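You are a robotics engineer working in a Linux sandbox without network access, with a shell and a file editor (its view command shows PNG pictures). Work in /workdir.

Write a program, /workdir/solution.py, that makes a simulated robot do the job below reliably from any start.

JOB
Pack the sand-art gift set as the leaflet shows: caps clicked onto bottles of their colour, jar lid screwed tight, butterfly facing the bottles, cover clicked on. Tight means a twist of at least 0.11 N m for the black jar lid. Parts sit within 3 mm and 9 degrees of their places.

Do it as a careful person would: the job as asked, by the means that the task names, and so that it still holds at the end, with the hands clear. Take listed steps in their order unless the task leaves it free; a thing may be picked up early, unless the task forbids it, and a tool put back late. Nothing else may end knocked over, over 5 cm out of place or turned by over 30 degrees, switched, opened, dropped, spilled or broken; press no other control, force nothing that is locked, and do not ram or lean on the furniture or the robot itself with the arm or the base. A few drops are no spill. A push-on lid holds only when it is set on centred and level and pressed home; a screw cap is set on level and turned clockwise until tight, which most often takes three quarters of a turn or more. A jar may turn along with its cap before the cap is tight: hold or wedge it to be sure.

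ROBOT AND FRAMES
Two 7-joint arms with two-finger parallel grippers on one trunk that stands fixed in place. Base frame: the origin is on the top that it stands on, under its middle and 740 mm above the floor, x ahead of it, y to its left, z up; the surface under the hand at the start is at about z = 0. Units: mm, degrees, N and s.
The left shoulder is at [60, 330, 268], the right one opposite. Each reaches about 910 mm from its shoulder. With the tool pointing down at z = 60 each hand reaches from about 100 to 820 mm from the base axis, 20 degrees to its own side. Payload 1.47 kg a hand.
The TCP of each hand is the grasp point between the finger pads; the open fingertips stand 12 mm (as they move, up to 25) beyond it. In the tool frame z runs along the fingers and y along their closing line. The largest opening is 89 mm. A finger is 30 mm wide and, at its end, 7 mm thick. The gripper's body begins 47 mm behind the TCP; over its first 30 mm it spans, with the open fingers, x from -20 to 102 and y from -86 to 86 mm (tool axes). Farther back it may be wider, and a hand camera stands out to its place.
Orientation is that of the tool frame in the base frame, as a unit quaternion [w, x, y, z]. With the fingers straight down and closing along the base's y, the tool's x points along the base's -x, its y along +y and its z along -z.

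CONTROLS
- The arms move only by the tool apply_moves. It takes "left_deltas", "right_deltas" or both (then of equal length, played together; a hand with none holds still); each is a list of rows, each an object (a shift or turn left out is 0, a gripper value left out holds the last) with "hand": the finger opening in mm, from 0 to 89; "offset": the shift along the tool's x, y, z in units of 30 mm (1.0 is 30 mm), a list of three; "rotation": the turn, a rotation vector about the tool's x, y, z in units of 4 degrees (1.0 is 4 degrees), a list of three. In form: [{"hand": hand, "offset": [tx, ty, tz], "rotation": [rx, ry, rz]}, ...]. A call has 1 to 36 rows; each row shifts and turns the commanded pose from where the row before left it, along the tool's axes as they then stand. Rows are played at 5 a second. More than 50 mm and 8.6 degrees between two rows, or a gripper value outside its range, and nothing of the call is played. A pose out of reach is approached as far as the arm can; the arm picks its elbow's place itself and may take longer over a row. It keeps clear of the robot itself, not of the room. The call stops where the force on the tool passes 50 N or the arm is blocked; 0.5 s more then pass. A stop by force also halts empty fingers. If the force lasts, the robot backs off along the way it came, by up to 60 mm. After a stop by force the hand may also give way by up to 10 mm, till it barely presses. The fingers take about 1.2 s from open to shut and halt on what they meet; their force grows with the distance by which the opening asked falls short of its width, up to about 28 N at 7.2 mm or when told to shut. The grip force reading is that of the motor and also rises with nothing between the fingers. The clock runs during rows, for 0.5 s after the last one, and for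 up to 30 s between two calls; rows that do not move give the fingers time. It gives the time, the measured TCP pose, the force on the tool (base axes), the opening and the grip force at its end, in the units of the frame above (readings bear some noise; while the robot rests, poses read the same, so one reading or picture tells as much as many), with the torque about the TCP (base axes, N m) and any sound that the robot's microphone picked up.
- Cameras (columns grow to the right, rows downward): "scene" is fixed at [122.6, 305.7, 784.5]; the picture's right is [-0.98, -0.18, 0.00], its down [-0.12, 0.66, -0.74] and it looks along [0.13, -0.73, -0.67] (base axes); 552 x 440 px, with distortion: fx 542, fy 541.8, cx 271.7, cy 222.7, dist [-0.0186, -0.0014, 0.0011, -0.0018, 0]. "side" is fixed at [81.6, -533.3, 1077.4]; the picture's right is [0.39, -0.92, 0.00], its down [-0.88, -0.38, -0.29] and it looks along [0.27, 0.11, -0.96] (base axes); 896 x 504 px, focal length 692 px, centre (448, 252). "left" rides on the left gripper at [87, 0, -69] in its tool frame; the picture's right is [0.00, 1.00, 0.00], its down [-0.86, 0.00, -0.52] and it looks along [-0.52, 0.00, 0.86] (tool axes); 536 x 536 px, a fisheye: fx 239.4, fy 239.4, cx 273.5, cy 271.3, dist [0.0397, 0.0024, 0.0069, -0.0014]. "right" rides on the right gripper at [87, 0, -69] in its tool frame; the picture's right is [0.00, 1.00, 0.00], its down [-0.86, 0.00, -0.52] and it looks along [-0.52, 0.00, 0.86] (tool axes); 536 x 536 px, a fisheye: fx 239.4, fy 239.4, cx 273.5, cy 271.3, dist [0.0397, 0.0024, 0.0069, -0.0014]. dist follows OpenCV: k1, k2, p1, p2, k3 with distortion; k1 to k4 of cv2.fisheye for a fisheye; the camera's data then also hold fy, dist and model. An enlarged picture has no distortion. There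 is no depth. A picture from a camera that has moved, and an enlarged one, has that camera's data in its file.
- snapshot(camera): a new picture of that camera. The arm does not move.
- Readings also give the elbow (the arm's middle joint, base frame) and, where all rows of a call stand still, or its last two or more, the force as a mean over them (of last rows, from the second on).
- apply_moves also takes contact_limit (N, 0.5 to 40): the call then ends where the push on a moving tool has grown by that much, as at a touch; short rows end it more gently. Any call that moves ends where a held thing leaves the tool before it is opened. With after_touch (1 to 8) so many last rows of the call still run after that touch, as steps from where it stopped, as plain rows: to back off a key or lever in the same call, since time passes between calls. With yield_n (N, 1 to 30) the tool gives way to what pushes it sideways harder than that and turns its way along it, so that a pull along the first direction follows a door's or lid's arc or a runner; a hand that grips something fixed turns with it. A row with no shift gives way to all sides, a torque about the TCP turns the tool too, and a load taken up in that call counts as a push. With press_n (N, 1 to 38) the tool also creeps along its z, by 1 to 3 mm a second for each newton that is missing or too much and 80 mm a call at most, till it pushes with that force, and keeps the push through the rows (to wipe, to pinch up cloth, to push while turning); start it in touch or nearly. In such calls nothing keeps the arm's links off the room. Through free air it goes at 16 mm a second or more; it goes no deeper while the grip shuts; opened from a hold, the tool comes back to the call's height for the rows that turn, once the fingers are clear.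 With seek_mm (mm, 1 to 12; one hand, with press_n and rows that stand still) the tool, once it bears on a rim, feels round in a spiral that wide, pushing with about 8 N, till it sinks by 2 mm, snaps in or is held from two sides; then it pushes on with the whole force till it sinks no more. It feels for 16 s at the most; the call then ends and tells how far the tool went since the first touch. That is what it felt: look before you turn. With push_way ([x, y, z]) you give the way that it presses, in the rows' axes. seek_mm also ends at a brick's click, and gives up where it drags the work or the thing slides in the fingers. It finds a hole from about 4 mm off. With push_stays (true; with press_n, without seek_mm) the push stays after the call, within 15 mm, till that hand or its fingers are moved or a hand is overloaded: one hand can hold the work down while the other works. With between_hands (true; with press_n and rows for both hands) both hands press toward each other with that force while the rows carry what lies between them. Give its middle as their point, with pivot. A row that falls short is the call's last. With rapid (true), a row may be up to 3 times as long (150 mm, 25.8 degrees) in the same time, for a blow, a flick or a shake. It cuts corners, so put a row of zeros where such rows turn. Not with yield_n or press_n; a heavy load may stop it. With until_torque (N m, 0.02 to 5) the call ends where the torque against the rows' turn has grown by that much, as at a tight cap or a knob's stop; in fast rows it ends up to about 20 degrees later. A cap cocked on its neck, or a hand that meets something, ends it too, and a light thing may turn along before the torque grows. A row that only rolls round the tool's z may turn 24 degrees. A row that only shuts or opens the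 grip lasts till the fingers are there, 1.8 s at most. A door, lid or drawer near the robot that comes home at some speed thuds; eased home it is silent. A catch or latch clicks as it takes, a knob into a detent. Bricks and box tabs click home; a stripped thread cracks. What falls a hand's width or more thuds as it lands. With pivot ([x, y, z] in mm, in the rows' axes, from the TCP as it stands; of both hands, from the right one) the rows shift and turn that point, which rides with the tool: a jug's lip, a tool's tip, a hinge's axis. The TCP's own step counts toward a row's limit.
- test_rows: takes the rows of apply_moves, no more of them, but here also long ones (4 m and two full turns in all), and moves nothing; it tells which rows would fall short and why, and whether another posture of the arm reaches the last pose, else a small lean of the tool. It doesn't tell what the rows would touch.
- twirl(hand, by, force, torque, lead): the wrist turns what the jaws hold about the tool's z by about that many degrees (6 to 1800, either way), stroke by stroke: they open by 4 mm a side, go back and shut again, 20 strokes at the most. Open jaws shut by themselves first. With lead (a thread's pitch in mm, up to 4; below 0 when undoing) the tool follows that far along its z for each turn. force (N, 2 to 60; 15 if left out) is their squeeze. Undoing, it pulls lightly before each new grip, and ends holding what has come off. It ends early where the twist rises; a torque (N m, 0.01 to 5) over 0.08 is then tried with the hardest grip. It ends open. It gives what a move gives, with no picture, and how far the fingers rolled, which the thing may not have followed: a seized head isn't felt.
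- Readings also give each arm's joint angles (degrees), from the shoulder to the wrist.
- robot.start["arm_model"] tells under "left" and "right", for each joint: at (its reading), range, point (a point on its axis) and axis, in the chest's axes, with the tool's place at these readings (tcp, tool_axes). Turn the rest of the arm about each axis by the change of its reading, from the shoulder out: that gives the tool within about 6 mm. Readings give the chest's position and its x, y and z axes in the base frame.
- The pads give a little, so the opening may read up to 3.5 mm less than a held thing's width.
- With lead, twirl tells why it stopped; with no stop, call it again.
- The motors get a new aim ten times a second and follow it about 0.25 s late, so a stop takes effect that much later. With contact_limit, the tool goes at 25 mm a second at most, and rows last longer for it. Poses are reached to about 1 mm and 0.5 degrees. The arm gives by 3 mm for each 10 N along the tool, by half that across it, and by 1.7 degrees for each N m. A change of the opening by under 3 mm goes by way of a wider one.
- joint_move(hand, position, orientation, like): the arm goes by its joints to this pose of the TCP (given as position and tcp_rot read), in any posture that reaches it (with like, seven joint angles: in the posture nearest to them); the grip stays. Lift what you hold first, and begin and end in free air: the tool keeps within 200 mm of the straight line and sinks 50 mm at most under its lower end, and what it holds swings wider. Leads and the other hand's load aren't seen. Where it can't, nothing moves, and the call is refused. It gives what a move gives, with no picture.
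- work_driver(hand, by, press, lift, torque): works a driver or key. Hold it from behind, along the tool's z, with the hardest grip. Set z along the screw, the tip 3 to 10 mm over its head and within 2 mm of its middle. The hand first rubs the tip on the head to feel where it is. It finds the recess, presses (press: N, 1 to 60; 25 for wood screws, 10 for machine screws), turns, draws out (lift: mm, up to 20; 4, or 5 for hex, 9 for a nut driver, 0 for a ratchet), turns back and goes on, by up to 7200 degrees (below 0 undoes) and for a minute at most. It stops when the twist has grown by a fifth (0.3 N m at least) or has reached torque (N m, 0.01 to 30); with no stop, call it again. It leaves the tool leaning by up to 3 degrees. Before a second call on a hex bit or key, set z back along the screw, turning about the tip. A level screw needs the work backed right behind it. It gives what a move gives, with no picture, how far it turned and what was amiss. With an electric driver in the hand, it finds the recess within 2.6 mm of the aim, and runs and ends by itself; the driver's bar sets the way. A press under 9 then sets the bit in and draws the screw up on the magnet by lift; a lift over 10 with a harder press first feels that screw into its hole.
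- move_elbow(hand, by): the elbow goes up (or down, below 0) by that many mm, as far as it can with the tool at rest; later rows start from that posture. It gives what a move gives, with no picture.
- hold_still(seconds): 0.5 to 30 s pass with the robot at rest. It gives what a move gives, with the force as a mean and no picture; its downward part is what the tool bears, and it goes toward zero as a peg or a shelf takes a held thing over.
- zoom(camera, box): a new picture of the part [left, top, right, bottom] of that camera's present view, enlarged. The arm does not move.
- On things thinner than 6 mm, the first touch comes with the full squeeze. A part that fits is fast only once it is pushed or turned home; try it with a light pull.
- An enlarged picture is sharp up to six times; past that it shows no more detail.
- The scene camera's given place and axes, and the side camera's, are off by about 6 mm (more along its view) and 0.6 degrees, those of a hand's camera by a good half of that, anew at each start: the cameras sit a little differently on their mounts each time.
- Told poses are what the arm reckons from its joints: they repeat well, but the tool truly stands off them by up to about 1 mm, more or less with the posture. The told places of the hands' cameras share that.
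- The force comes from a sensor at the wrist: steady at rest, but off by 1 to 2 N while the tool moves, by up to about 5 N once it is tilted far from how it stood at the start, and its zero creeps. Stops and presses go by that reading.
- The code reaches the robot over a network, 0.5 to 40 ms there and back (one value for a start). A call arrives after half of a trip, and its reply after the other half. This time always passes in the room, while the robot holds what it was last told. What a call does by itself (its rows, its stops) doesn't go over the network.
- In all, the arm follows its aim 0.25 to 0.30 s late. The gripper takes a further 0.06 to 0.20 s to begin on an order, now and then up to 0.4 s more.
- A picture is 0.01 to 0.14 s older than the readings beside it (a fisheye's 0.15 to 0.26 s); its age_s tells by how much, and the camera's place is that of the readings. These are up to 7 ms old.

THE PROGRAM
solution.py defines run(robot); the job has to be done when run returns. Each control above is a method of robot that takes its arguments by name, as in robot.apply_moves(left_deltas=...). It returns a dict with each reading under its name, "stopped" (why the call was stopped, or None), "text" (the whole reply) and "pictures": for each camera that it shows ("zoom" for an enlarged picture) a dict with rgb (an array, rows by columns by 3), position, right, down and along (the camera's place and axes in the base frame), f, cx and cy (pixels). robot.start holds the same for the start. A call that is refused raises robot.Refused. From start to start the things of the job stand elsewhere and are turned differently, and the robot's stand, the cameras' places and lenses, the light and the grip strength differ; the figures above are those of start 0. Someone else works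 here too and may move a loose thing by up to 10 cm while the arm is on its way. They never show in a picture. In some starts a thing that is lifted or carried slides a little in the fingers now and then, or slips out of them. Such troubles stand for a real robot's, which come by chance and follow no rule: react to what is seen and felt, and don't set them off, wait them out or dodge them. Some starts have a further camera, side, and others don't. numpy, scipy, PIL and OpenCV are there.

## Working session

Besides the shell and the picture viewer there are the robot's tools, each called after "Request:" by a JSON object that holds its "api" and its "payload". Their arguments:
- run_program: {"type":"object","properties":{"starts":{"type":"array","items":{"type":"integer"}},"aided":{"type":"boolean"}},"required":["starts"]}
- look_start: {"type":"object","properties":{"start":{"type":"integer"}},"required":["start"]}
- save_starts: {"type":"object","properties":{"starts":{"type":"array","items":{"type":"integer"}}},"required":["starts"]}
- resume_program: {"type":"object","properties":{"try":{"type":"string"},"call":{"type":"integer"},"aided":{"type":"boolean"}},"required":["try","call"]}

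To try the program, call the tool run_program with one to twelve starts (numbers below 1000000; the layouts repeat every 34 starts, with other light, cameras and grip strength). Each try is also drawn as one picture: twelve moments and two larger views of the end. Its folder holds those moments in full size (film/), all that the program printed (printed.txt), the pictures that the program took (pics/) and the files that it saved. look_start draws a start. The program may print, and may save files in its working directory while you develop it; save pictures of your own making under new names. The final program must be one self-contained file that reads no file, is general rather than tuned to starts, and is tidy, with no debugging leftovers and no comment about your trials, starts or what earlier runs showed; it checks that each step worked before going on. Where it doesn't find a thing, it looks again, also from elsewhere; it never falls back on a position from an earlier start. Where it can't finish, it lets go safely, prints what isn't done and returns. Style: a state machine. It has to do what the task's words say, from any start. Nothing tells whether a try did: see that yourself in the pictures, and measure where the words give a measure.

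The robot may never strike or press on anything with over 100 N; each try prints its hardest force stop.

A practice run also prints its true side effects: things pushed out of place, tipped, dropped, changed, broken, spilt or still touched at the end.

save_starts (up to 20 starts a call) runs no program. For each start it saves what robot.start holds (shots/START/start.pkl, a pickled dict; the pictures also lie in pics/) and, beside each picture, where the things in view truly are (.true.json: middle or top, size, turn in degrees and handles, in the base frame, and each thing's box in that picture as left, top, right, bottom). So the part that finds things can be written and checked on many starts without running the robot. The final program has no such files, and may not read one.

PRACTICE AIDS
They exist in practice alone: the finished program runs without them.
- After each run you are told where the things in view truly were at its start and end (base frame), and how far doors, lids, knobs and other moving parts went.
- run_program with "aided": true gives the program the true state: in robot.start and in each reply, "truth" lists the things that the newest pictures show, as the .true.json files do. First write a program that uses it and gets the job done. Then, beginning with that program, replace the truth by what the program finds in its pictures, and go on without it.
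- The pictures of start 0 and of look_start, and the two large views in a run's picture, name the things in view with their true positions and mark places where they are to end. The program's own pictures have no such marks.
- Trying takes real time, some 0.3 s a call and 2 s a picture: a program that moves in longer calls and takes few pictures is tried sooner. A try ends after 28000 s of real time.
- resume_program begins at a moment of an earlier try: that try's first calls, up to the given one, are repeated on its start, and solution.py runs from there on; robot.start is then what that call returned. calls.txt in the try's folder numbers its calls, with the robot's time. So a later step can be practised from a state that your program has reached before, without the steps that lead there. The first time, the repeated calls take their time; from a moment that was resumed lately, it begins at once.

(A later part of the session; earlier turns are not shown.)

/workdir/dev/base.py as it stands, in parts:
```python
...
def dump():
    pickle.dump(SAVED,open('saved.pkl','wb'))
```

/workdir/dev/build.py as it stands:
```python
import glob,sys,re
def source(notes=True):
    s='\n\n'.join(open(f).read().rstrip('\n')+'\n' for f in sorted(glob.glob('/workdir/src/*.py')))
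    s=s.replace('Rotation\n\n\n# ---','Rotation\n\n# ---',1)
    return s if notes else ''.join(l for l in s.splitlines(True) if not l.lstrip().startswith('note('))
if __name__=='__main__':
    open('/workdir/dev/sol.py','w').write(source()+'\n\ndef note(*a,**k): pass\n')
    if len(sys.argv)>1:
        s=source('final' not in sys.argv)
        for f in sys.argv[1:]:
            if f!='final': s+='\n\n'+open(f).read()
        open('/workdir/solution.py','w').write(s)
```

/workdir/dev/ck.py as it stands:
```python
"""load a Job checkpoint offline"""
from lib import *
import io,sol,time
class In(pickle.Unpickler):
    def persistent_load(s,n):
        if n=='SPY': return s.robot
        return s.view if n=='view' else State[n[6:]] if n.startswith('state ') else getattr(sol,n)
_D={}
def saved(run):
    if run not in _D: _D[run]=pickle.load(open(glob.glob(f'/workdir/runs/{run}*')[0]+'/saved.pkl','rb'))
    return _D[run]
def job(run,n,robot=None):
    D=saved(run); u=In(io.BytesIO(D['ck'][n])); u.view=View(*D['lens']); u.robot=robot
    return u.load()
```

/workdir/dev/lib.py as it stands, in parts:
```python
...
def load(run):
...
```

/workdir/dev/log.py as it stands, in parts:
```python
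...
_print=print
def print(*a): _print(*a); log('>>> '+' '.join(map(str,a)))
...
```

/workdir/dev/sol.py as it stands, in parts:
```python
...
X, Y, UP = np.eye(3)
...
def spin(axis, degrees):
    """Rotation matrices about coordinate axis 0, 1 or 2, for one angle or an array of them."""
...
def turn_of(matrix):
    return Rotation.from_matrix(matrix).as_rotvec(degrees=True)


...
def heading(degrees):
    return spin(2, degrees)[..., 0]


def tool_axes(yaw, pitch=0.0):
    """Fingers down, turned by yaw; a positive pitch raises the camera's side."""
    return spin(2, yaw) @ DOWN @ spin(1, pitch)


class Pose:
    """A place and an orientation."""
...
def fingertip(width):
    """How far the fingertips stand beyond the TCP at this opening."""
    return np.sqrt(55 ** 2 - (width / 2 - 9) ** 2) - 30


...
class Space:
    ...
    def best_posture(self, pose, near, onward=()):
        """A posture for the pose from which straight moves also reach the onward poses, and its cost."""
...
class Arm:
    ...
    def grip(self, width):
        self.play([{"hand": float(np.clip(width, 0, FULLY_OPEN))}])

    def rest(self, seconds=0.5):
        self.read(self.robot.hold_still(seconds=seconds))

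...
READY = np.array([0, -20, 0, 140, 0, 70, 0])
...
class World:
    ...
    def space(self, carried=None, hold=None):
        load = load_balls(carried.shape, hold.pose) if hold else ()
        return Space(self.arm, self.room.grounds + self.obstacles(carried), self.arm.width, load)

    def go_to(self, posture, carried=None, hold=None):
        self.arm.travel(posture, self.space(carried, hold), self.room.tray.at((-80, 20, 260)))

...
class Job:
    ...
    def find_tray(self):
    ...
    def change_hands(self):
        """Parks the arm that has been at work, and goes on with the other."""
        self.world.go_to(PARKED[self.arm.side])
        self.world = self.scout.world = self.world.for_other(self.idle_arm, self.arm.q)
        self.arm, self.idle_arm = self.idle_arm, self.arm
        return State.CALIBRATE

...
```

```bash
cd /workdir; python3 - <<'E'
import pickle,re
o=pickle.load(open('runs/047_start456/probe.pkl','rb'))
for lean,az,z,t in o:
    m=re.findall(r'row (\d+): ([^;]*); short by ([\d.]+) mm and ([\d.]+)',t)
    print(lean,az,z,[(a,b[-12:],c,d) for a,b,c,d in m] or t[-60:])
E
```

```text
30 35 15 [('3', "robot's body", '37.0', '0.0')]
30 35 28 [('3', "robot's body", '37.0', '0.0')]
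30 35 40 [('3', "robot's body", '37.0', '0.0')]
30 35 52 [('3', "robot's body", '37.0', '0.0')]
30 35 64 [('3', 'he other arm', '37.0', '0.0')]
30 35 76 [('3', 'he other arm', '37.0', '0.0')]
30 35 95 [('3', 'he other arm', '35.0', '0.0')]
30 0 15 [('3', "robot's body", '41.0', '0.0')]
30 0 28 [('3', "robot's body", '41.0', '0.0')]
30 0 40 [('1', 'is stretched', '4.0', '1.0')]
30 0 52 [('1', 'is stretched', '6.0', '2.0')]
30 0 64 [('1', 'is stretched', '6.0', '2.0')]
30 0 76 [('1', 'is stretched', '7.0', '2.0')]
30 0 95 [('1', 'is stretched', '9.0', '3.0')]
30 70 15 [('3', "robot's body", '30.0', '0.0')]
30 70 28 [('3', "robot's body", '30.0', '0.0')]
30 70 40 [('3', 'he other arm', '34.0', '0.0')]
30 70 52 [('3', 'he other arm', '37.0', '0.0')]
30 70 64 [('3', 'he other arm', '37.0', '0.0')]
30 70 76 [('3', 'he other arm', '37.0', '0.0')]
30 70 95 [('3', 'he other arm', '35.0', '0.0')]
30 110 15 [('1', 'he other arm', '216.0', '63.0')]
30 110 28 [('1', 'he other arm', '207.0', '62.0')]
30 110 40 [('1', 'he other arm', '200.0', '61.0')]
30 110 52 [('1', 'he other arm', '191.0', '60.0')]
30 110 64 [('1', 'he other arm', '181.0', '58.0')]
30 110 76 [('1', 'he other arm', '172.0', '55.0')]
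30 110 95 [('1', "robot's body", '8.0', '2.0')]
30 -35 15 [('1', 'he other arm', '191.0', '57.0')]
30 -35 28 [('1', 'he other arm', '183.0', '56.0')]
30 -35 40 [('1', 'he other arm', '173.0', '54.0')]
30 -35 52 [('1', 'he other arm', '162.0', '52.0')]
30 -35 64 [('1', 'he other arm', '148.0', '49.0')]
30 -35 76 [('1', 'is stretched', '118.0', '39.0')]
30 -35 95 [('1', 'is stretched', '117.0', '39.0')]
60 35 15 every row is in reach
60 35 28 [('3', "robot's body", '22.0', '0.0')]
60 35 40 [('3', "robot's body", '24.0', '0.0')]
60 35 52 [('3', "robot's body", '24.0', '0.0')]
60 35 64 [('3', "robot's body", '24.0', '0.0')]
60 35 76 [('3', "robot's body", '24.0', '0.0')]
60 35 95 [('3', "robot's body", '17.0', '0.0')]
60 0 15 [('1', 'is stretched', '36.0', '14.0')]
60 0 28 [('1', 'is stretched', '35.0', '14.0')]
60 0 40 [('1', 'is stretched', '33.0', '14.0')]
60 0 52 [('1', 'is stretched', '32.0', '15.0')]
60 0 64 [('1', 'is stretched', '31.0', '15.0')]
60 0 76 [('1', 'is stretched', '30.0', '15.0')]
60 0 95 [('1', 'is stretched', '29.0', '16.0')]
60 70 15 every row is in reach
60 70 28 [('3', "robot's body", '14.0', '0.0')]
60 70 40 [('3', "robot's body", '15.0', '0.0')]
60 70 52 [('3', "robot's body", '15.0', '0.0')]
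60 70 64 [('3', "robot's body", '15.0', '0.0')]
60 70 76 [('3', "robot's body", '16.0', '0.0')]
60 70 95 [('3', "robot's body", '8.0', '0.0')]
60 110 15 [('1', "robot's body", '59.0', '20.0')]
60 110 28 [('1', "robot's body", '57.0', '20.0')]
60 110 40 [('1', "robot's body", '54.0', '19.0')]
60 110 52 [('1', "robot's body", '52.0', '19.0')]
60 110 64 [('1', "robot's body", '49.0', '18.0')]
60 110 76 [('1', "robot's body", '53.0', '20.0')]
60 110 95 [('1', "robot's body", '48.0', '18.0')]
60 -35 15 [('1', 'is stretched', '154.0', '54.0')]
60 -35 28 [('1', 'is stretched', '150.0', '54.0')]
60 -35 40 [('1', 'is stretched', '147.0', '54.0')]
60 -35 52 [('1', 'is stretched', '145.0', '54.0')]
60 -35 64 [('1', 'is stretched', '143.0', '55.0')]
60 -35 76 [('1', 'is stretched', '141.0', '55.0')]
60 -35 95 [('1', 'is stretched', '139.0', '56.0')]
```

```bash
cd /workdir; cat dev/p3.py; cat dev/t41.py; cat dev/t42.py; cat dev/probe_cap.py; grep -n "holds\|pinches\|def can_seat\|^CAP\|POOR_HOLD" src/45_shapes.py
```

```text
from lib import *
import time,sol,glob,os
from truth import truth
from fake import Fake
def key(n):
    w=n.split(); return w[0]+' '+w[-1] if w[-1] in('bottle','cap') else 'card' if 'card' in n else w[-1]
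KNOWN=pickle.load(open('/workdir/dev/tilted.pkl','rb')) if os.path.exists('/workdir/dev/tilted.pkl') else {}
def true_pose(t,shape,tray,rng):
    c=np.array(t['centre'],float)
    if t['tilt']<3: return Pose([c[0],c[1],12.2 if c[2]-shape.height/2>6 else 0])
    away=0 if c[0]>tray.p[0] else 180
    if t['tilt']==90: yaw=min((t['yaw']+90,t['yaw']-90),key=lambda y:abs((y-away+180)%360-180))
    elif t['tilt']<40: yaw=away
    else: yaw=away+rng.uniform(-60,60)
    return resting(shape,c*[1,1,0],spin(2,yaw)@spin(1,t['tilt']))
def make(i,rng):
    T=truth(i); c=np.array(T['butterfly card pack']['centre']); tray=Pose([c[0]+145,c[1]-257.5,0]); room=Room(tray)
    parts=gift_set(); rb=Fake(i,vars(sol)); rb.set('left',np.array([-45,-10,0,110,0,80,-135.])); rb.start=dict(rb.st)
    L,R=Arm(rb,'left'),Arm(rb,'right')
    for n,t in T.items():
        for p in parts:
            if p.name==key(n): p.move_to(Pose(*KNOWN[i,p.name]) if (i,p.name) in KNOWN else true_pose(t,p.shape,tray,rng))
    parts[-1].move_to(tray@Pose((5,246,12.2),spin(2,90*(i in(0,8,12,30)))))
    return World(room,parts,R,arm_solids("left",L.q)),rb
def desc(m):
    return f"c{m.cost:.0f} h{m.hold.cost:.0f} w{m.hold.width:.0f} p{angle_between(m.hold.pose.axis,-UP):.0f} t{angle_between(m.take.tool.axis,-UP):.0f}/{angle_between(m.put.tool.axis,-UP):.0f} r{m.take.cost:.0f}/{m.put.cost:.0f}"
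def put_arm(W,rb,q,width=None):
    rb.set('right',q)
    if width is not None: rb.st['right_gripper_width']=width
    W.arm.read(rb.st); W.arm.aim=W.arm.pose
STAT=[]
def go(W,rb,what,q,carried=None,hold=None):
    t=time.time(); sp=W.space(carried,hold)
    try: r=sp.route(W.arm.q,q,W.room.tray.at((-80,20,260)))
    except Trouble: print('   NO ROUTE',what,W.arm.q.round(),q.round()); put_arm(W,rb,q); return
    W.arm.trail=[W.arm.q,*r]; P=np.vstack([W.arm.q,*r]); L=joint_distance(P[1:],P[:-1]).sum(); t=time.time()-t
    Q=np.vstack([np.linspace(a,b,40) for a,b in zip(P,P[1:])]); far=np.minimum(np.abs(Q-P[0]).max(1),np.abs(Q-P[-1]).max(1))>30
    g=sp.gaps(Q[far])[1].min() if far.any() else 45
    if t>4 or L>330 or g<25 or Q[:,5].min()<15: print(f'   route {what}: t{t:.1f} len{L:.0f} hops{len(r)} berth{g:.0f} q6min{Q[:,5].min():.0f}')
    put_arm(W,rb,q)
if __name__=='__main__':
  for i in map(int,sys.argv[1:]):
    rng=np.random.default_rng(i); W,rb=make(i,rng); t00=time.time(); W.unknown=[]
    W.look_from=lambda target,eyes,costs: go(W,rb,'look '+p.name,W.viewpoint(target,eyes,costs))
    W.arm.zoom=lambda *a: namedtuple('V','pose')(camera_on(W.arm.pose,np.zeros(6)))
    put_arm(W,rb,READY*1.+[0,0,0,-20,0,0,0],0)
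    for p in W.parts:
        for k in range(5):
            if not p.pose: print(i,p.name,'unknown'); break
            try: W.close_views(p,2)
            except Trouble as e: print(i,p.name,e)
            t0=time.time(); rel=(p.middle-W.room.tray.p).round(); m=W.plan(p)
            if not m: print(i,p.name,rel,round(p.pose.tilt),'FAIL',round(time.time()-t0,1)); break
            if m.cost>130 or not m.seats or p.pose.tilt>3 or time.time()-t0>10: print(i,p.name,rel,round(p.pose.tilt),'direct' if m.seats else f'stage {m.put.part.tilt:.0f} {(m.put.part.p-W.room.tray.p).round()[:2]}',desc(m),f'o{m.take.opening-m.hold.width:.0f}',round(time.time()-t0,1),m.take.posture.round() if m.take.cost>80 else '',m.put.posture.round() if m.put.cost>80 else '')
            put_arm(W,rb,W.arm.q,m.take.opening); go(W,rb,'approach '+p.name,m.take.posture)
            put_arm(W,rb,W.arm.q,m.hold.width); go(W,rb,'carry '+p.name,m.put.posture,p,m.hold); put_arm(W,rb,W.arm.q,m.put.opening)
            if m.seats: break
            p.staged=True; p.move_to(m.put.part if m.put.part.tilt>45 else Pose([*m.put.part.p[:2],W.room.floor(m.put.part.p)]))
        p.move_to(W.seat(p)); p.packed=True
    print(i,'time',round(time.time()-t00),flush=True)
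from p3 import *
o=link_frames('right',PARKED['right'])[0][0].round(); print(o[[2,4,7]].tolist())
for i in (14,3,0,24):
    rng=np.random.default_rng(i); W,rb=make(i,rng); W.unknown=[]; L=Arm(rb,'left'); R=W.arm
    put_arm(W,rb,np.array([10,-10,0,130,0,70,-100.]),0); print(i,'gaps',W.space().gaps(PARKED['right'])); go(W,rb,'park',PARKED['right']); print(np.round(R.trail))
    H=W.for_other(L,PARKED['right'])
    for eye,target in TRAY_LOOKOUTS:
        shifts = np.array(list(product((0, 40), (0, 40), (0, 30)))); tray=H.room.tray; t=time.time()
        try:
            q=H.viewpoint(tray.at(target), tray.at(eye + shifts), np.linalg.norm(shifts, axis=1)); r=H.space().route(L.q,q,tray.at((-80,20,260))); rb.set('left',q); L.read(rb.st); print('   ',q.round(),len(r),round(time.time()-t,1))
        except NoWay as e: print('   ',e,round(time.time()-t,1))
    print('   park',len(H.space().route(L.q,PARKED['left'],tray.at((-80,20,260)))))
from ck import *
import re
for run in ('046_start422','046_start388'):
    txt=open(glob.glob(f'/workdir/runs/{run}*')[0]+'/log.txt').read()
    for n in map(int,re.findall(r'\[(\d+) [^\]]*\] RECOVER',txt)):
        J=job(run,n); a=J.arm; R=J.idle_arm
        def gaps(q,w):
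            g=guard_balls(w); arm,hand=body_balls('left',q,g); other=body_balls('right',R.q,g)[0][0]
            C=np.array([c.pose.p for c in COLUMNS]); CR=np.array([c.radius for c in COLUMNS])
            def d(A,ra,B,rb):
                m=np.linalg.norm(A[:,None]-B,axis=2)-ra[:,None]-rb; i,j=np.unravel_index(m.argmin(),m.shape); return f'{m.min():.0f}({i},{j})'
            return 'hand-col '+d(hand[0],g[:,3],C,CR)+' hand-arm '+d(hand[0],g[:,3],other,BALL_RADII)+' arm-col '+d(arm[0][3:],BALL_RADII[3:],C[6:],CR[6:])+' arm-arm '+d(arm[0],BALL_RADII,other,BALL_RADII)
        t=J.move.take
        print(n,a.pose.p.round(),a.q.round(),gaps(a.q,a.width),'| goal',t.tool.p.round(),t.posture.round(),gaps(t.posture,a.width), 'out of reach' in a.text, re.findall(r'[^\n]*(?:reach|short|itself|clear)[^\n]*',a.text))
print(R.q, BALL_LINKS)
def PROBE(job):
    while job.state is not State.CHOOSE:
        job.state=getattr(job,job.state.name.lower())()
    job.part=next(p for p in job.parts if p.name=='blue cap'); job.state=State.INSPECT
    while job.state is not State.TAKE:
        job.state=getattr(job,job.state.name.lower())()
    arm=job.arm; play=arm.play
    def loud(rows,**o):
        play(rows,**o); _print(len(rows),o,SPY.last['time_s'],arm.pose.p,arm.q,arm.force,'|',arm.stopped,'|',arm.text[:500].replace('\n',' / '))
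    arm.play=loud
    tool=job.move.take.tool; _print('goal',tool.p,job.move.take.posture,arm.q,arm.force)
    arm.place(tool+36*UP)
    for k in range(4):
        short=arm.lower(tool,7,step=5); _print('short',short)
        if short<2.5: break
    arm.grip(0); arm.line(tool+40*UP,12)
5:POOR_HOLD = 120  # what it costs to hold a part by a second band
44:    def holds(self):
46:        found = [hold._replace(cost=hold.cost + POOR_HOLD * k)
47:                 for k, band in enumerate(self.bands) for hold in self.side_holds(*band)]
55:    def side_holds(self, low, high, width):
75:    def pinches(self):
102:    def can_seat(self, hold):
178:    def holds(self):
190:    def can_seat(self, hold):
226:CAP = Turned([(0, 0, "own"), (0, 11, "own"), (13, 11, "own"), (15.5, 4, "own"), (25, 2.2, "own"), (25, 0, "")],
```

```bash
cd /workdir; cat src/45_shapes.py; cat runs/046_start388/printed.txt | cut -c1-200 | head -40
```

```text
# ---------------------------------------------------------------- the shapes of the parts

Hold = namedtuple("Hold", "pose width cost")  # the part's pose in the tool frame, and the fingers' opening
Skin = namedtuple("Skin", "points normals paints")  # the normals' lengths are areas
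POOR_HOLD = 120  # what it costs to hold a part by a second band


class Turned:
    """A part that is round about its z axis.

    Each ring is (z, radius, paint up to the next ring). The fingers take it within a band (z, z,
    width), best the first. It can rest at the tilts in rests, and it rights itself when it is let go
    leaning by up to lean degrees. It is brought home with the tool up to steepest degrees off its axis.
    """

    yaws = [0]

    def __init__(self, rings, bands, rests, grooves=(), lean=0, steepest=60):
        self.z, self.r = (np.array([ring[k] for ring in rings], float) for k in (0, 1))
        self.paints = [ring[2] for ring in rings[:-1]]
        self.normals = unit(np.column_stack([np.diff(self.z), -np.diff(self.r)]))
        self.bands, self.rests, self.grooves, self.lean, self.steepest = bands, rests, grooves, lean, steepest
        self.height, self.radius = self.z[-1], self.r.max()
        self.middle = np.array([0, 0, self.height / 2])
        self.size = np.hypot(self.radius, self.height / 2)
        around = heading(np.arange(0, 360, 22.5))
        self.outline = (self.r[:, None, None] * around + self.z[:, None, None] * UP).reshape(-1, 3)
        self.balls = np.array([(0, 0, z, self.radius)
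                               for z in np.linspace(self.radius / 2, self.height - self.radius / 2, 5)])

    def radius_at(self, z):
        return np.interp(z, self.z + np.arange(len(self.z)) * 1e-6, self.r, -1, -1)

    def solids(self, pose):
        """Cylinders that cover it; nothing may pass under the overhang of an upright part."""
        rises = np.nonzero(np.diff(self.z) > 0)[0]
        radii = np.maximum(self.r[rises], self.r[rises + 1])
        if pose.tilt < 10:
            radii = np.maximum.accumulate(radii[::-1])[::-1]
        return [Solid.cylinder(pose, r, self.z[rises[radii == r][0]], self.z[rises[radii == r][-1] + 1])
                for r in np.unique(radii)]

    @cached_property
    def holds(self):
        """The ways to hold it: by its side at any pitch, or by its two ends."""
        found = [hold._replace(cost=hold.cost + POOR_HOLD * k)
                 for k, band in enumerate(self.bands) for hold in self.side_holds(*band)]
        if 90 in self.rests:
            for side, across, depth in product((-1, 1), range(-12, 13, 3), (3, 5, 8)):
                R = np.column_stack([side * Y, side * UP, X])
                place = self.middle + R @ (across, 0, depth - fingertip(self.height))
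                found.append(Hold(Pose(place, R).inverse(), self.height, 40 + abs(across) - depth))
        return found

    def side_holds(self, low, high, width):
        zs, tip = np.arange(low + 0.25, high, 0.5), fingertip(width)
        wanted, step = min(high - low - 1, 20), 1.5 if high - low < 20 else 3
        for pitch, across in product(range(-170, 181, 10), np.arange(-15, 15.1, 3)):
            R = tool_axes(0, pitch)
            for along in np.arange(low - 21, high + 21, step):
                pose = Pose(np.array([across, 0, along]) - R[:, 2] * (tip - 6), R).inverse()
                x, _, z = pose.at(zs[:, None] * UP).T
                inset = np.minimum(15 - np.abs(x), tip - z)
                held = (inset > 2) & (z > tip - 38)
                if held.sum() < 8 or inset[held].max() * width < 36:
                    continue
                sideways, wide, deep = pose.at(self.outline).T
                in_palm = (abs(sideways) < 24) & (deep < tip - 42)
                in_fingers = (abs(sideways) < 16) & (abs(wide) > width / 2 + 1.5) & (deep < tip + 1)
                if not np.any(in_palm | in_fingers):
                    yield Hold(pose, width, 40 * max(1 - held.sum() / 2 / wanted, 0) + 4 * max(7 - inset[held].max(), 0)
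                               + 0.4 * abs(x[held].mean()) + 0.2 * abs(zs[held].mean() - self.height / 2))

    @cached_property
    def pinches(self):
        """Ways to pinch it between any two spots that face each other, askew too."""
        lengths = np.append(0, np.cumsum(np.hypot(np.diff(self.z), np.diff(self.r))))
        z, r = (np.interp(np.union1d(lengths, np.arange(0, lengths[-1], 1.5)), lengths, a) for a in (self.z, self.r))
        surface = (r[:, None, None] * heading(np.arange(0, 360, 7.5)) + z[:, None, None] * UP).reshape(-1, 3)
        found = []
        for skew, pitch in product(range(-90, 91, 10), range(0, 360, 15)):
            R = spin(1, pitch) @ spin(0, skew)
            x, y, z = R @ surface.T
            for across, tip in product(np.arange(x.min() - 9, x.max() + 9, 4), z.min() + np.arange(4, 26, 2)):
                inset = np.minimum(15 - np.abs(x - across), tip - z)
                low, high = y[inset > -1].min(initial=99), y[inset > -1].max(initial=-99)
                a, b = (inset > 1.5) & (y < low + 0.9), (inset > 1.5) & (y > high - 0.9)
                if a.any() and b.any() and 10 < high - low < 72:
                    width = np.round(high - low)
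                    slant = np.hypot(x[a, None] - x[b], z[a, None] - z[b]).min() / width
                    depth = min(inset[(inset > -1) & (abs(y - side) < 0.3)].max() for side in (low, high))
                    if slant < 0.4:
                        found.append(Hold(Pose((-across, -(low + high) / 2, fingertip(width) - tip), R), width,
                                          120 * slant + 4 * max(6 - depth, 0) ** 2))
        return found

    def twins(self, pose, step=15):
        """The poses that look the same as this one, the first with its y level."""
        R = spin(2, np.degrees(np.arctan2(pose.axis[1], pose.axis[0]))) @ spin(1, pose.tilt)
        return [Pose(pose.p, R @ own) for own in spin(2, np.arange(0, 360, step))]

    def can_seat(self, hold):
        """Whether it can be brought home in this hold: by its first band, and leaning little enough."""
        return hold.width == self.bands[0][2] and angle_between(hold.pose.axis, -UP) < self.steepest + 1

    @cached_property
    def skin(self):
        spacing, found = np.sqrt(self.radius * (self.radius + self.height)) / 6, []
        for i, (outward, upward) in enumerate(self.normals):
            length = np.hypot(self.z[i + 1] - self.z[i], self.r[i + 1] - self.r[i])
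            rows = int(np.ceil(length / spacing))
            for k in range(rows):
                z, r = (a[i] + (a[i + 1] - a[i]) * (k + 0.5) / rows for a in (self.z, self.r))
                count = max(int(2 * np.pi * r / spacing), 3)
                area = length / rows * 2 * np.pi * r / count
                found += [(r * out + z * UP, (outward * out + upward * UP) * area, self.paints[i])
                          for out in heading((np.arange(count) + k / 2) * 360 / count)]
        return Skin(*map(np.array, zip(*found)))

    def edges(self, eye):
        """Points and directions of the edges that show from the eye, all in the part's frame."""
        away, bearing = np.hypot(*eye[:2]), np.degrees(np.arctan2(eye[1], eye[0]))
        found = [circle((0, 0, z), r) for z, r in self.grooves if (eye[2] - z) * (z - self.height / 2) > 0]
        for i, (outward, upward) in enumerate(self.normals):
            lean = self.r[i] * outward - upward * (eye[2] - self.z[i])
            if abs(lean) < outward * away and self.z[i + 1] - self.z[i] > 2:
                for side in (-1, 1):
                    out = heading(bearing + side * np.degrees(np.arccos(lean / outward / away)))
                    found.append(segment(*(self.r[j] * out + self.z[j] * UP for j in (i, i + 1))))
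            if i:
                ring, along = circle((0, 0, self.z[i]), self.r[i])
                sight = unit(eye - ring)
                facing = [n[0] * np.sum(unit(ring * [1, 1, 0]) * sight, 1) + n[1] * sight[:, 2] > 0
                          for n in self.normals[i - 1:i + 1]]
                marked = self.paints[i] != self.paints[i - 1] or self.normals[i] @ self.normals[i - 1] < 0.4
                shows = facing[0] | facing[1] if marked else facing[0] ^ facing[1]
                found.append((ring[shows], along[shows]))
        points, directions = map(np.vstack, zip(*found))
        path = points[:, None] + unit(eye - points)[:, None] * np.arange(1.5, 60, 2)[:, None]
        shows = np.all(np.hypot(path[..., 0], path[..., 1]) > self.radius_at(path[..., 2]) - 0.3, 1)
        return points[shows], directions[shows]


class Cased(Turned):
    """A round part with a clear wall. It is known by what shows through."""

    def __init__(self, rings, content, **handling):
        super().__init__(rings, **handling)
        seen = Turned(content, **handling)
        self.skin, self.edges = seen.skin, seen.edges


class Slab:
    """A part that is known by a painted box, which the fingers take across its x from above.

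    The box stands on a clear body, if there is one. Its +x face is painted back.
    """

    lean, steepest = 0, 20

    def __init__(self, size, rests, back="own", body=(0, 0, 0), chamfer=0.0):
        self.half, self.rests, self.back, self.chamfer = np.array(size) / 2, rests, back, chamfer
        self.height, self.size = body[2] + size[2], np.linalg.norm(self.half)
        self.middle = np.array([0, 0, self.height - self.half[2]])
        self.yaws = range(0, 360, 15)
        self.boxes = [(self.middle - self.half, self.middle + self.half)]
        if body[2]:
            self.boxes.append((np.array(body) * [-0.5, -0.5, 0], np.array(body) * [0.5, 0.5, 1]))
        self.outline = np.array([corner for box in self.boxes for corner in product(*zip(*box))])
        low, high = self.boxes[-1]
        steps = [np.linspace(a + 6, b - 6, int((b - a) / 22) + 1) for a, b in zip(low, high)]
        self.balls = np.array([(*p, 9) for p in product(*steps) if np.any((p < low + 7) | (p > high - 7))])

    def solids(self, pose):
        return [Solid(pose, *box) for box in self.boxes]

    @cached_property
    def holds(self):
        width, found = 2 * self.half[0], []
        depth = min(2 * self.half[2] - 3, 26)
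        for yaw, pitch in product((90, 270), range(-40, 41, 10)):
            R = tool_axes(yaw, pitch)
            tips = (self.height - depth + 15 * abs(R[2, 0])) * UP
            found.append(Hold(Pose(tips - R[:, 2] * fingertip(width), R).inverse(), width, 0.5 * abs(pitch)))
        return found

    def twins(self, pose, step=180):
        return [pose] + [Pose(pose.p, pose.R @ spin(2, 180))] * (self.back == "own")

    def can_seat(self, hold):
        return angle_between(hold.pose.axis, -UP) < self.steepest + 1

    @cached_property
    def skin(self):
        found = []
        for k, side in product(range(3), (-1, 1)):
            counts = np.where(np.arange(3) == k, 1, np.ceil(self.half * 12 / self.size).clip(3)).astype(int)
            normal = side * np.eye(3)[k]
            area = 4 * self.half.prod() / self.half[k] / counts.prod()
            found += [(self.middle + self.half * (normal + (2 * np.array(cell) + 1) / counts - 1), normal * area,
                       self.back if normal[0] > 0 else "own") for cell in np.ndindex(*counts)]
        return Skin(*map(np.array, zip(*found)))

    def edges(self, eye):
        found, half = [], self.half - self.chamfer
        for signs in product((-1, 0, 1), repeat=3):
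            along, middle = 1 - np.abs(signs), self.middle + half * signs
            if along.sum() == 1 and np.any((eye - middle) * signs > 0):
                found.append(segment(middle - half * along, middle + half * along))
        return tuple(map(np.vstack, zip(*found)))


def circle(centre, radius):
    angles = np.linspace(0, 360, int(radius * 4) + 4, endpoint=False)
    return np.array(centre) + radius * heading(angles), heading(angles + 90)


def segment(a, b):
    points = np.linspace(a, b, int(np.linalg.norm(b - a) / 1.5) + 2)[1:-1]
    return points, np.tile(unit(b - a), (len(points), 1))


BOTTLE = Turned([(0, 0, "own"), (0, 12.5, "own"), (1.5, 14, "own"), (37, 14, "white"), (40, 14, "white"),
                 (44, 11.3, "white"), (44, 7.4, "white"), (51.5, 7.4, "white"), (53, 6.2, "foil"), (53, 0, "")],
                bands=[(2, 40, 28)], rests=(0, 90), lean=8)
CAP = Turned([(0, 0, "own"), (0, 11, "own"), (13, 11, "own"), (15.5, 4, "own"), (25, 2.2, "own"), (25, 0, "")],
             bands=[(0, 13, 22), (16, 25, 6.5)], rests=(0, 90, 127), grooves=[(0, 7.8)], lean=25, steepest=20)
JAR = Turned([(0, 0, "own"), (0, 17.3, "own"), (1.5, 19, "own"), (34, 19, "own"), (34, 15.8, "foil"),
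              (42, 15.5, "foil"), (42, 0, "")], bands=[(2, 34, 38)], rests=(0, 90, 180), lean=15)
LID = Turned([(0, 0, "own"), (0, 20.2, "own"), (11.3, 20.2, "own"), (12, 19.5, "gloss"), (12, 0, "")],
             bands=[(0, 11.5, 40.4)], rests=(0, 90, 180), grooves=[(0, 16.5)], lean=30, steepest=20)
FUNNEL = Turned([(0, 0, "own"), (0, 6.3, "own"), (14, 6.3, "own"), (14, 10.5, "own"),
                 (35, 20, "own"), (44, 20, "own"), (44, 0, "")],
                bands=[(35, 44, 40)], rests=(0, 68, 180), grooves=[(44, 18)])
TUBE = Cased([(0, 0, "plain"), (0, 8, "plain"), (1, 9, "plain"), (68, 9, "plain"), (68, 0, "")],
             content=[(1, 0, "plain"), (1, 7.2, "own"), (60, 7.2, "plain"), (60, 9.1, "white"), (68, 9.1, "white"),
                      (68, 0, "")], bands=[(2, 68, 18)], rests=(0, 90))
BRUSH = Turned([(0, 0, "own"), (0, 6.4, "own"), (41, 6.4, "foil"), (52, 6.6, "bristles"), (64, 8, "bristles"),
                (70, 4.5, "bristles"), (70, 0, "")], bands=[(46, 70, 16)], rests=(0, 91))
CARD = Slab((12, 118, 77), rests=(0, 90), back="plain")
COVER = Slab((16, 60, 18), rests=(0,), body=(148, 208, 85), chamfer=0.5)
APPROACH, blue cap: the arm does not get there
APPROACH, blue cap: the arm does not get there
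APPROACH, blue cap: the arm does not get there
APPROACH, blue cap: the arm does not get there
APPROACH, blue cap: the arm does not get there
APPROACH, blue cap: the arm does not get there
APPROACH, blue cap: the arm does not get there
APPROACH, blue cap: the arm does not get there
Not done: blue cap, pink cap, jar, lid, funnel, tube, brush, card, cover
```

```bash
cd /workdir; python3 dev/build.py >/dev/null; cd dev; timeout 300 python3 t42.py 2>&1 | cut -c1-420
```

```text
430 [ 159. -270.   91.] [ 62.  32.  19. 102.  -6.  40. 132.] hand-col 12(4,7) hand-arm 46(10,0) arm-col 39(35,4) arm-arm 45(38,0) | goal [ 146. -263.   41.] [ 61.  32.  21. 104.  -6.  39. 142.] hand-col 6(4,7) hand-arm 44(10,0) arm-col 36(35,4) arm-arm 42(38,0) False []
508 [ 150. -270.   78.] [81. 34. -3. 96. 15. 49. 94.] hand-col 4(0,7) hand-arm 46(10,0) arm-col 38(35,4) arm-arm 44(38,0) | goal [ 151. -269.   42.] [80. 34. -2. 96. 14. 49. 94.] hand-col 6(0,7) hand-arm 46(10,0) arm-col 38(35,4) arm-arm 44(38,0) True ["left hand out of reach, approached as far as the arm can: row 1 (row 1: the arm would meet the robot's body; short by 4.0 mm and 0.0 degrees)"]
594 [ 151. -269.   78.] [ 44.  43.  42.  95. -23.  51. 116.] hand-col 6(0,7) hand-arm 47(10,0) arm-col 39(35,4) arm-arm 45(38,0) | goal [ 151. -269.   42.] [ 42.  44.  46.  95. -26.  52. 118.] hand-col 6(0,7) hand-arm 46(10,0) arm-col 38(35,4) arm-arm 44(38,0) True ["left hand out of reach, approached as far as the arm can: row 1 (row 1: the arm would meet the robot's body; short by 3.0 mm and 0.0 degrees)"]
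665 [ 152. -264.   80.] [ 34.  47.  56. 100. -43.  49. 163.] hand-col 8(4,7) hand-arm 45(10,0) arm-col 37(35,4) arm-arm 43(38,0) | goal [ 146. -263.   41.] [ 29.  52.  63. 101. -51.  52. 170.] hand-col 5(4,7) hand-arm 44(10,0) arm-col 36(35,4) arm-arm 42(38,0) False []
735 [ 142. -262.   77.] [  38.   42.   51.  104.  -42.   44. -170.] hand-col 3(4,7) hand-arm 39(10,0) arm-col 30(35,4) arm-arm 36(35,7) | goal [ 142. -262.   39.] [  38.   41.   50.  105.  -41.   43. -170.] hand-col 3(4,7) hand-arm 38(10,0) arm-col 29(35,4) arm-arm 35(35,7) True ["left hand out of reach, approached as far as the arm can: row 1 (row 1: the arm would meet the robot's body; short by 4.0 mm and 0.0 degre
815 [ 152. -270.   78.] [ 95.  37. -20.  94.  28.  53.  82.] hand-col 6(0,7) hand-arm 48(10,0) arm-col 39(35,4) arm-arm 46(38,0) | goal [ 151. -270.   41.] [ 96.  37. -22.  94.  29.  53.  82.] hand-col 5(0,7) hand-arm 46(10,0) arm-col 38(35,4) arm-arm 44(38,0) True ["left hand out of reach, approached as far as the arm can: row 1 (row 1: the arm would meet the robot's body; short by 4.0 mm and 0.0 degrees)"]
885 [ 174. -289.   93.] [62. 41. 20. 84. -5. 57. 67.] hand-col 16(0,7) hand-arm 51(10,0) arm-col 45(35,4) arm-arm 50(38,0) | goal [ 152. -275.   41.] [61. 41. 23. 87. -6. 57. 78.] hand-col 3(0,7) hand-arm 40(10,0) arm-col 32(35,4) arm-arm 38(38,0) False []
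427 [ 159. -270.   91.] [ 61.  32.  21. 101.  -6.  41. 128.] hand-col 13(4,7) hand-arm 48(9,0) arm-col 42(35,4) arm-arm 48(38,0) | goal [ 147. -264.   41.] [ 60.  32.  22. 103.  -7.  40. 138.] hand-col 6(4,7) hand-arm 45(10,0) arm-col 37(35,4) arm-arm 43(38,0) False []
491 [ 175. -250.  118.] [ 79.  26.  -3. 102.  13.  47. 117.] hand-col 43(4,7) hand-arm 56(9,0) arm-col 67(35,4) arm-arm 69(36,7) | goal [ 148. -264.   42.] [ 84.  31.  -5. 102.  15.  42. 118.] hand-col 6(4,7) hand-arm 45(10,0) arm-col 38(35,4) arm-arm 44(38,0) False []
564 [ 151. -265.   81.] [ 42.  40.  44. 102. -29.  44. 151.] hand-col 8(4,7) hand-arm 46(10,0) arm-col 38(35,4) arm-arm 44(38,0) | goal [ 146. -264.   41.] [ 36.  44.  52. 102. -37.  46. 158.] hand-col 5(4,7) hand-arm 45(10,0) arm-col 37(35,4) arm-arm 43(38,0) False []
633 [ 155. -265.   93.] [ 90.  30. -13. 102.  20.  42. 114.] hand-col 12(4,7) hand-arm 46(9,0) arm-col 42(35,4) arm-arm 47(38,0) | goal [ 146. -263.   41.] [ 95.  31. -17. 103.  23.  42. 122.] hand-col 5(4,7) hand-arm 44(10,0) arm-col 36(35,4) arm-arm 43(38,0) False []
704 [ 174. -288.   95.] [63. 39. 18. 87. -3. 54. 74.] hand-col 16(0,7) hand-arm 52(10,0) arm-col 46(35,4) arm-arm 51(38,0) | goal [ 152. -273.   42.] [62. 38. 20. 90. -3. 54. 86.] hand-col 3(0,7) hand-arm 43(10,0) arm-col 35(35,4) arm-arm 41(38,0) False []
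775 [ 153. -262.  117.] [ 29.  49.  65.  98. -46.  58. 160.] hand-col 19(4,7) hand-arm 32(9,0) arm-col 38(35,4) arm-arm 37(35,7) | goal [ 146. -263.   41.] [ 26.  58.  69. 100. -57.  57. 170.] hand-col 5(4,7) hand-arm 44(10,0) arm-col 36(35,4) arm-arm 43(38,0) False []
842 [ 168. -260.   91.] [  30.   48.   60.  100.  -49.   54. -162.] hand-col 19(6,8) hand-arm 50(10,0) arm-col 43(35,4) arm-arm 43(35,7) | goal [ 143. -262.   41.] [  29.   52.   64.  103.  -55.   52. -170.] hand-col 2(4,7) hand-arm 40(10,0) arm-col 31(35,4) arm-arm 38(38,0) False []
[ 67.8  10.6 -68.3  78.   -1.6 105.    1.3] [1 1 1 1 1 1 1 1 1 1 1 2 2 2 2 2 2 3 3 3 3 3 3 3 3 3 4 4 4 4 4 5 5 5 5 5 5 5 5]
```

```bash
cd /workdir; cat > dev/probe_col2.py <<'E'
def PROBE(job):
    job.find_tray(); job.change_hands()
    out=[]
    def sweep(azs,widths):
        arm=job.arm
        def rows(poses):
            cur=arm.pose; r=[]
            for g in poses:
                r.append({"offset":((g.p-cur.p)@cur.R/30).tolist(),"rotation":(turn_of(cur.R.T@g.R)/4).tolist()}); cur=g
            return r
        for cam,leans in ((0,(0,20,45,60)),(180,(0,15,30,45)),(90,(0,25))):
            sp=job.world.space(); q,_=sp.best_posture(Pose((240,-210,220),tool_axes(35+cam,0)),READY)
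            if q is None: _print('no posture',arm.side,cam); continue
            job.world.go_to(q)
            for w in widths:
                arm.grip(w); arm.rest(); tip=fingertip(w)
                for lean in leans:
                    for az in azs:
                        for z in ((12,20,30,55) if w==32 else (20,55)):
                            d=heading(az); R=spin(2,az)@spin(1,lean)@tool_axes(cam,0)
                            def at(r): return Pose(np.array([60,-330,z])+r*d-R[:,2]*(tip-16),R)
                            P=[at(185)+90*UP,at(185),at(70)]
                            try: t=job.robot.test_rows(**{arm.side+'_deltas':rows(P)})['text']
                            except Exception as e: t='ERR '+str(e)
                            out.append((arm.side,cam,w,lean,az,z,at(70).p,R,t))
        pickle.dump(out,open('probe.pkl','wb'))
    sweep((0,35,70),(32,))
    job.change_hands()
    sweep((35,70),(12,32,55))
    _print(len(out))
E
python3 dev/build.py dev/log.py dev/probe_col2.py
```

```text
(no output)
```

Request:
{"api": "run_program", "payload": {"starts": [456], "aided": true}}

```text
start 456: the program ran to its end; ended at 66 s after 319 calls; force stops 0; side effects: none; picture: runs/048_start456/film.png
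truly, at the start (base frame, mm): red sand bottle middle [358.0, -390.0, 39.0], turned 83.0 degrees; yellow sand bottle middle [398.0, -449.0, 39.0], turned 12.0 degrees; green sand bottle middle [124.0, -516.0, 27.0], turned 108.0 degrees; blue sand bottle middle [124.0, -460.0, 14.0], turned -93.0 degrees; pink sand bottle middle [263.0, -376.0, 39.0], turned 175.0 degrees; glitter jar middle [213.0, -310.0, 33.0], turned 136.0 degrees; orange funnel middle [148.0, -133.0, 22.0], turned -137.0 degrees; stick tube middle [263.0, 104.0, 46.0], turned -9.0 degrees; teal brush middle [221.0, -225.0, 47.0], turned -90.0 degrees; butterfly card pack middle [221.0, 45.0, 51.0], turned -90.0 degrees; red nozzle cap middle [399.0, -385.0, 25.0], turned 7.0 degrees; yellow nozzle cap middle [205.0, -117.0, 25.0], turned 96.0 degrees; green nozzle cap middle [247.0, -177.0, 25.0], turned 38.0 degrees; blue nozzle cap middle [140.0, -274.0, 13.0], turned -70.0 degrees; pink nozzle cap middle [398.0, -524.0, 25.0], turned 8.0 degrees; black jar lid middle [281.0, -500.0, 18.0], turned -90.0 degrees
truly, at the end (base frame, mm): red sand bottle middle [358.0, -390.0, 39.0], turned 83.0 degrees; yellow sand bottle middle [398.0, -449.0, 39.0], turned 12.0 degrees; green sand bottle middle [124.0, -516.0, 27.0], turned 108.0 degrees; blue sand bottle middle [124.0, -460.0, 14.0], turned -93.0 degrees; pink sand bottle middle [263.0, -376.0, 39.0], turned 175.0 degrees; glitter jar middle [213.0, -310.0, 33.0], turned 136.0 degrees; orange funnel middle [148.0, -133.0, 22.0], turned -137.0 degrees; stick tube middle [263.0, 104.0, 46.0], turned -9.0 degrees; teal brush middle [221.0, -225.0, 47.0], turned -90.0 degrees; butterfly card pack middle [221.0, 45.0, 51.0], turned -90.0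 degrees; red nozzle cap middle [399.0, -385.0, 25.0], turned 7.0 degrees; yellow nozzle cap middle [205.0, -117.0, 25.0], turned 96.0 degrees; green nozzle cap middle [247.0, -177.0, 25.0], turned 38.0 degrees; blue nozzle cap middle [140.0, -274.0, 13.0], turned -70.0 degrees; pink nozzle cap middle [398.0, -524.0, 25.0], turned 8.0 degrees; black jar lid middle [281.0, -500.0, 18.0], turned -90.0 degrees
280
```

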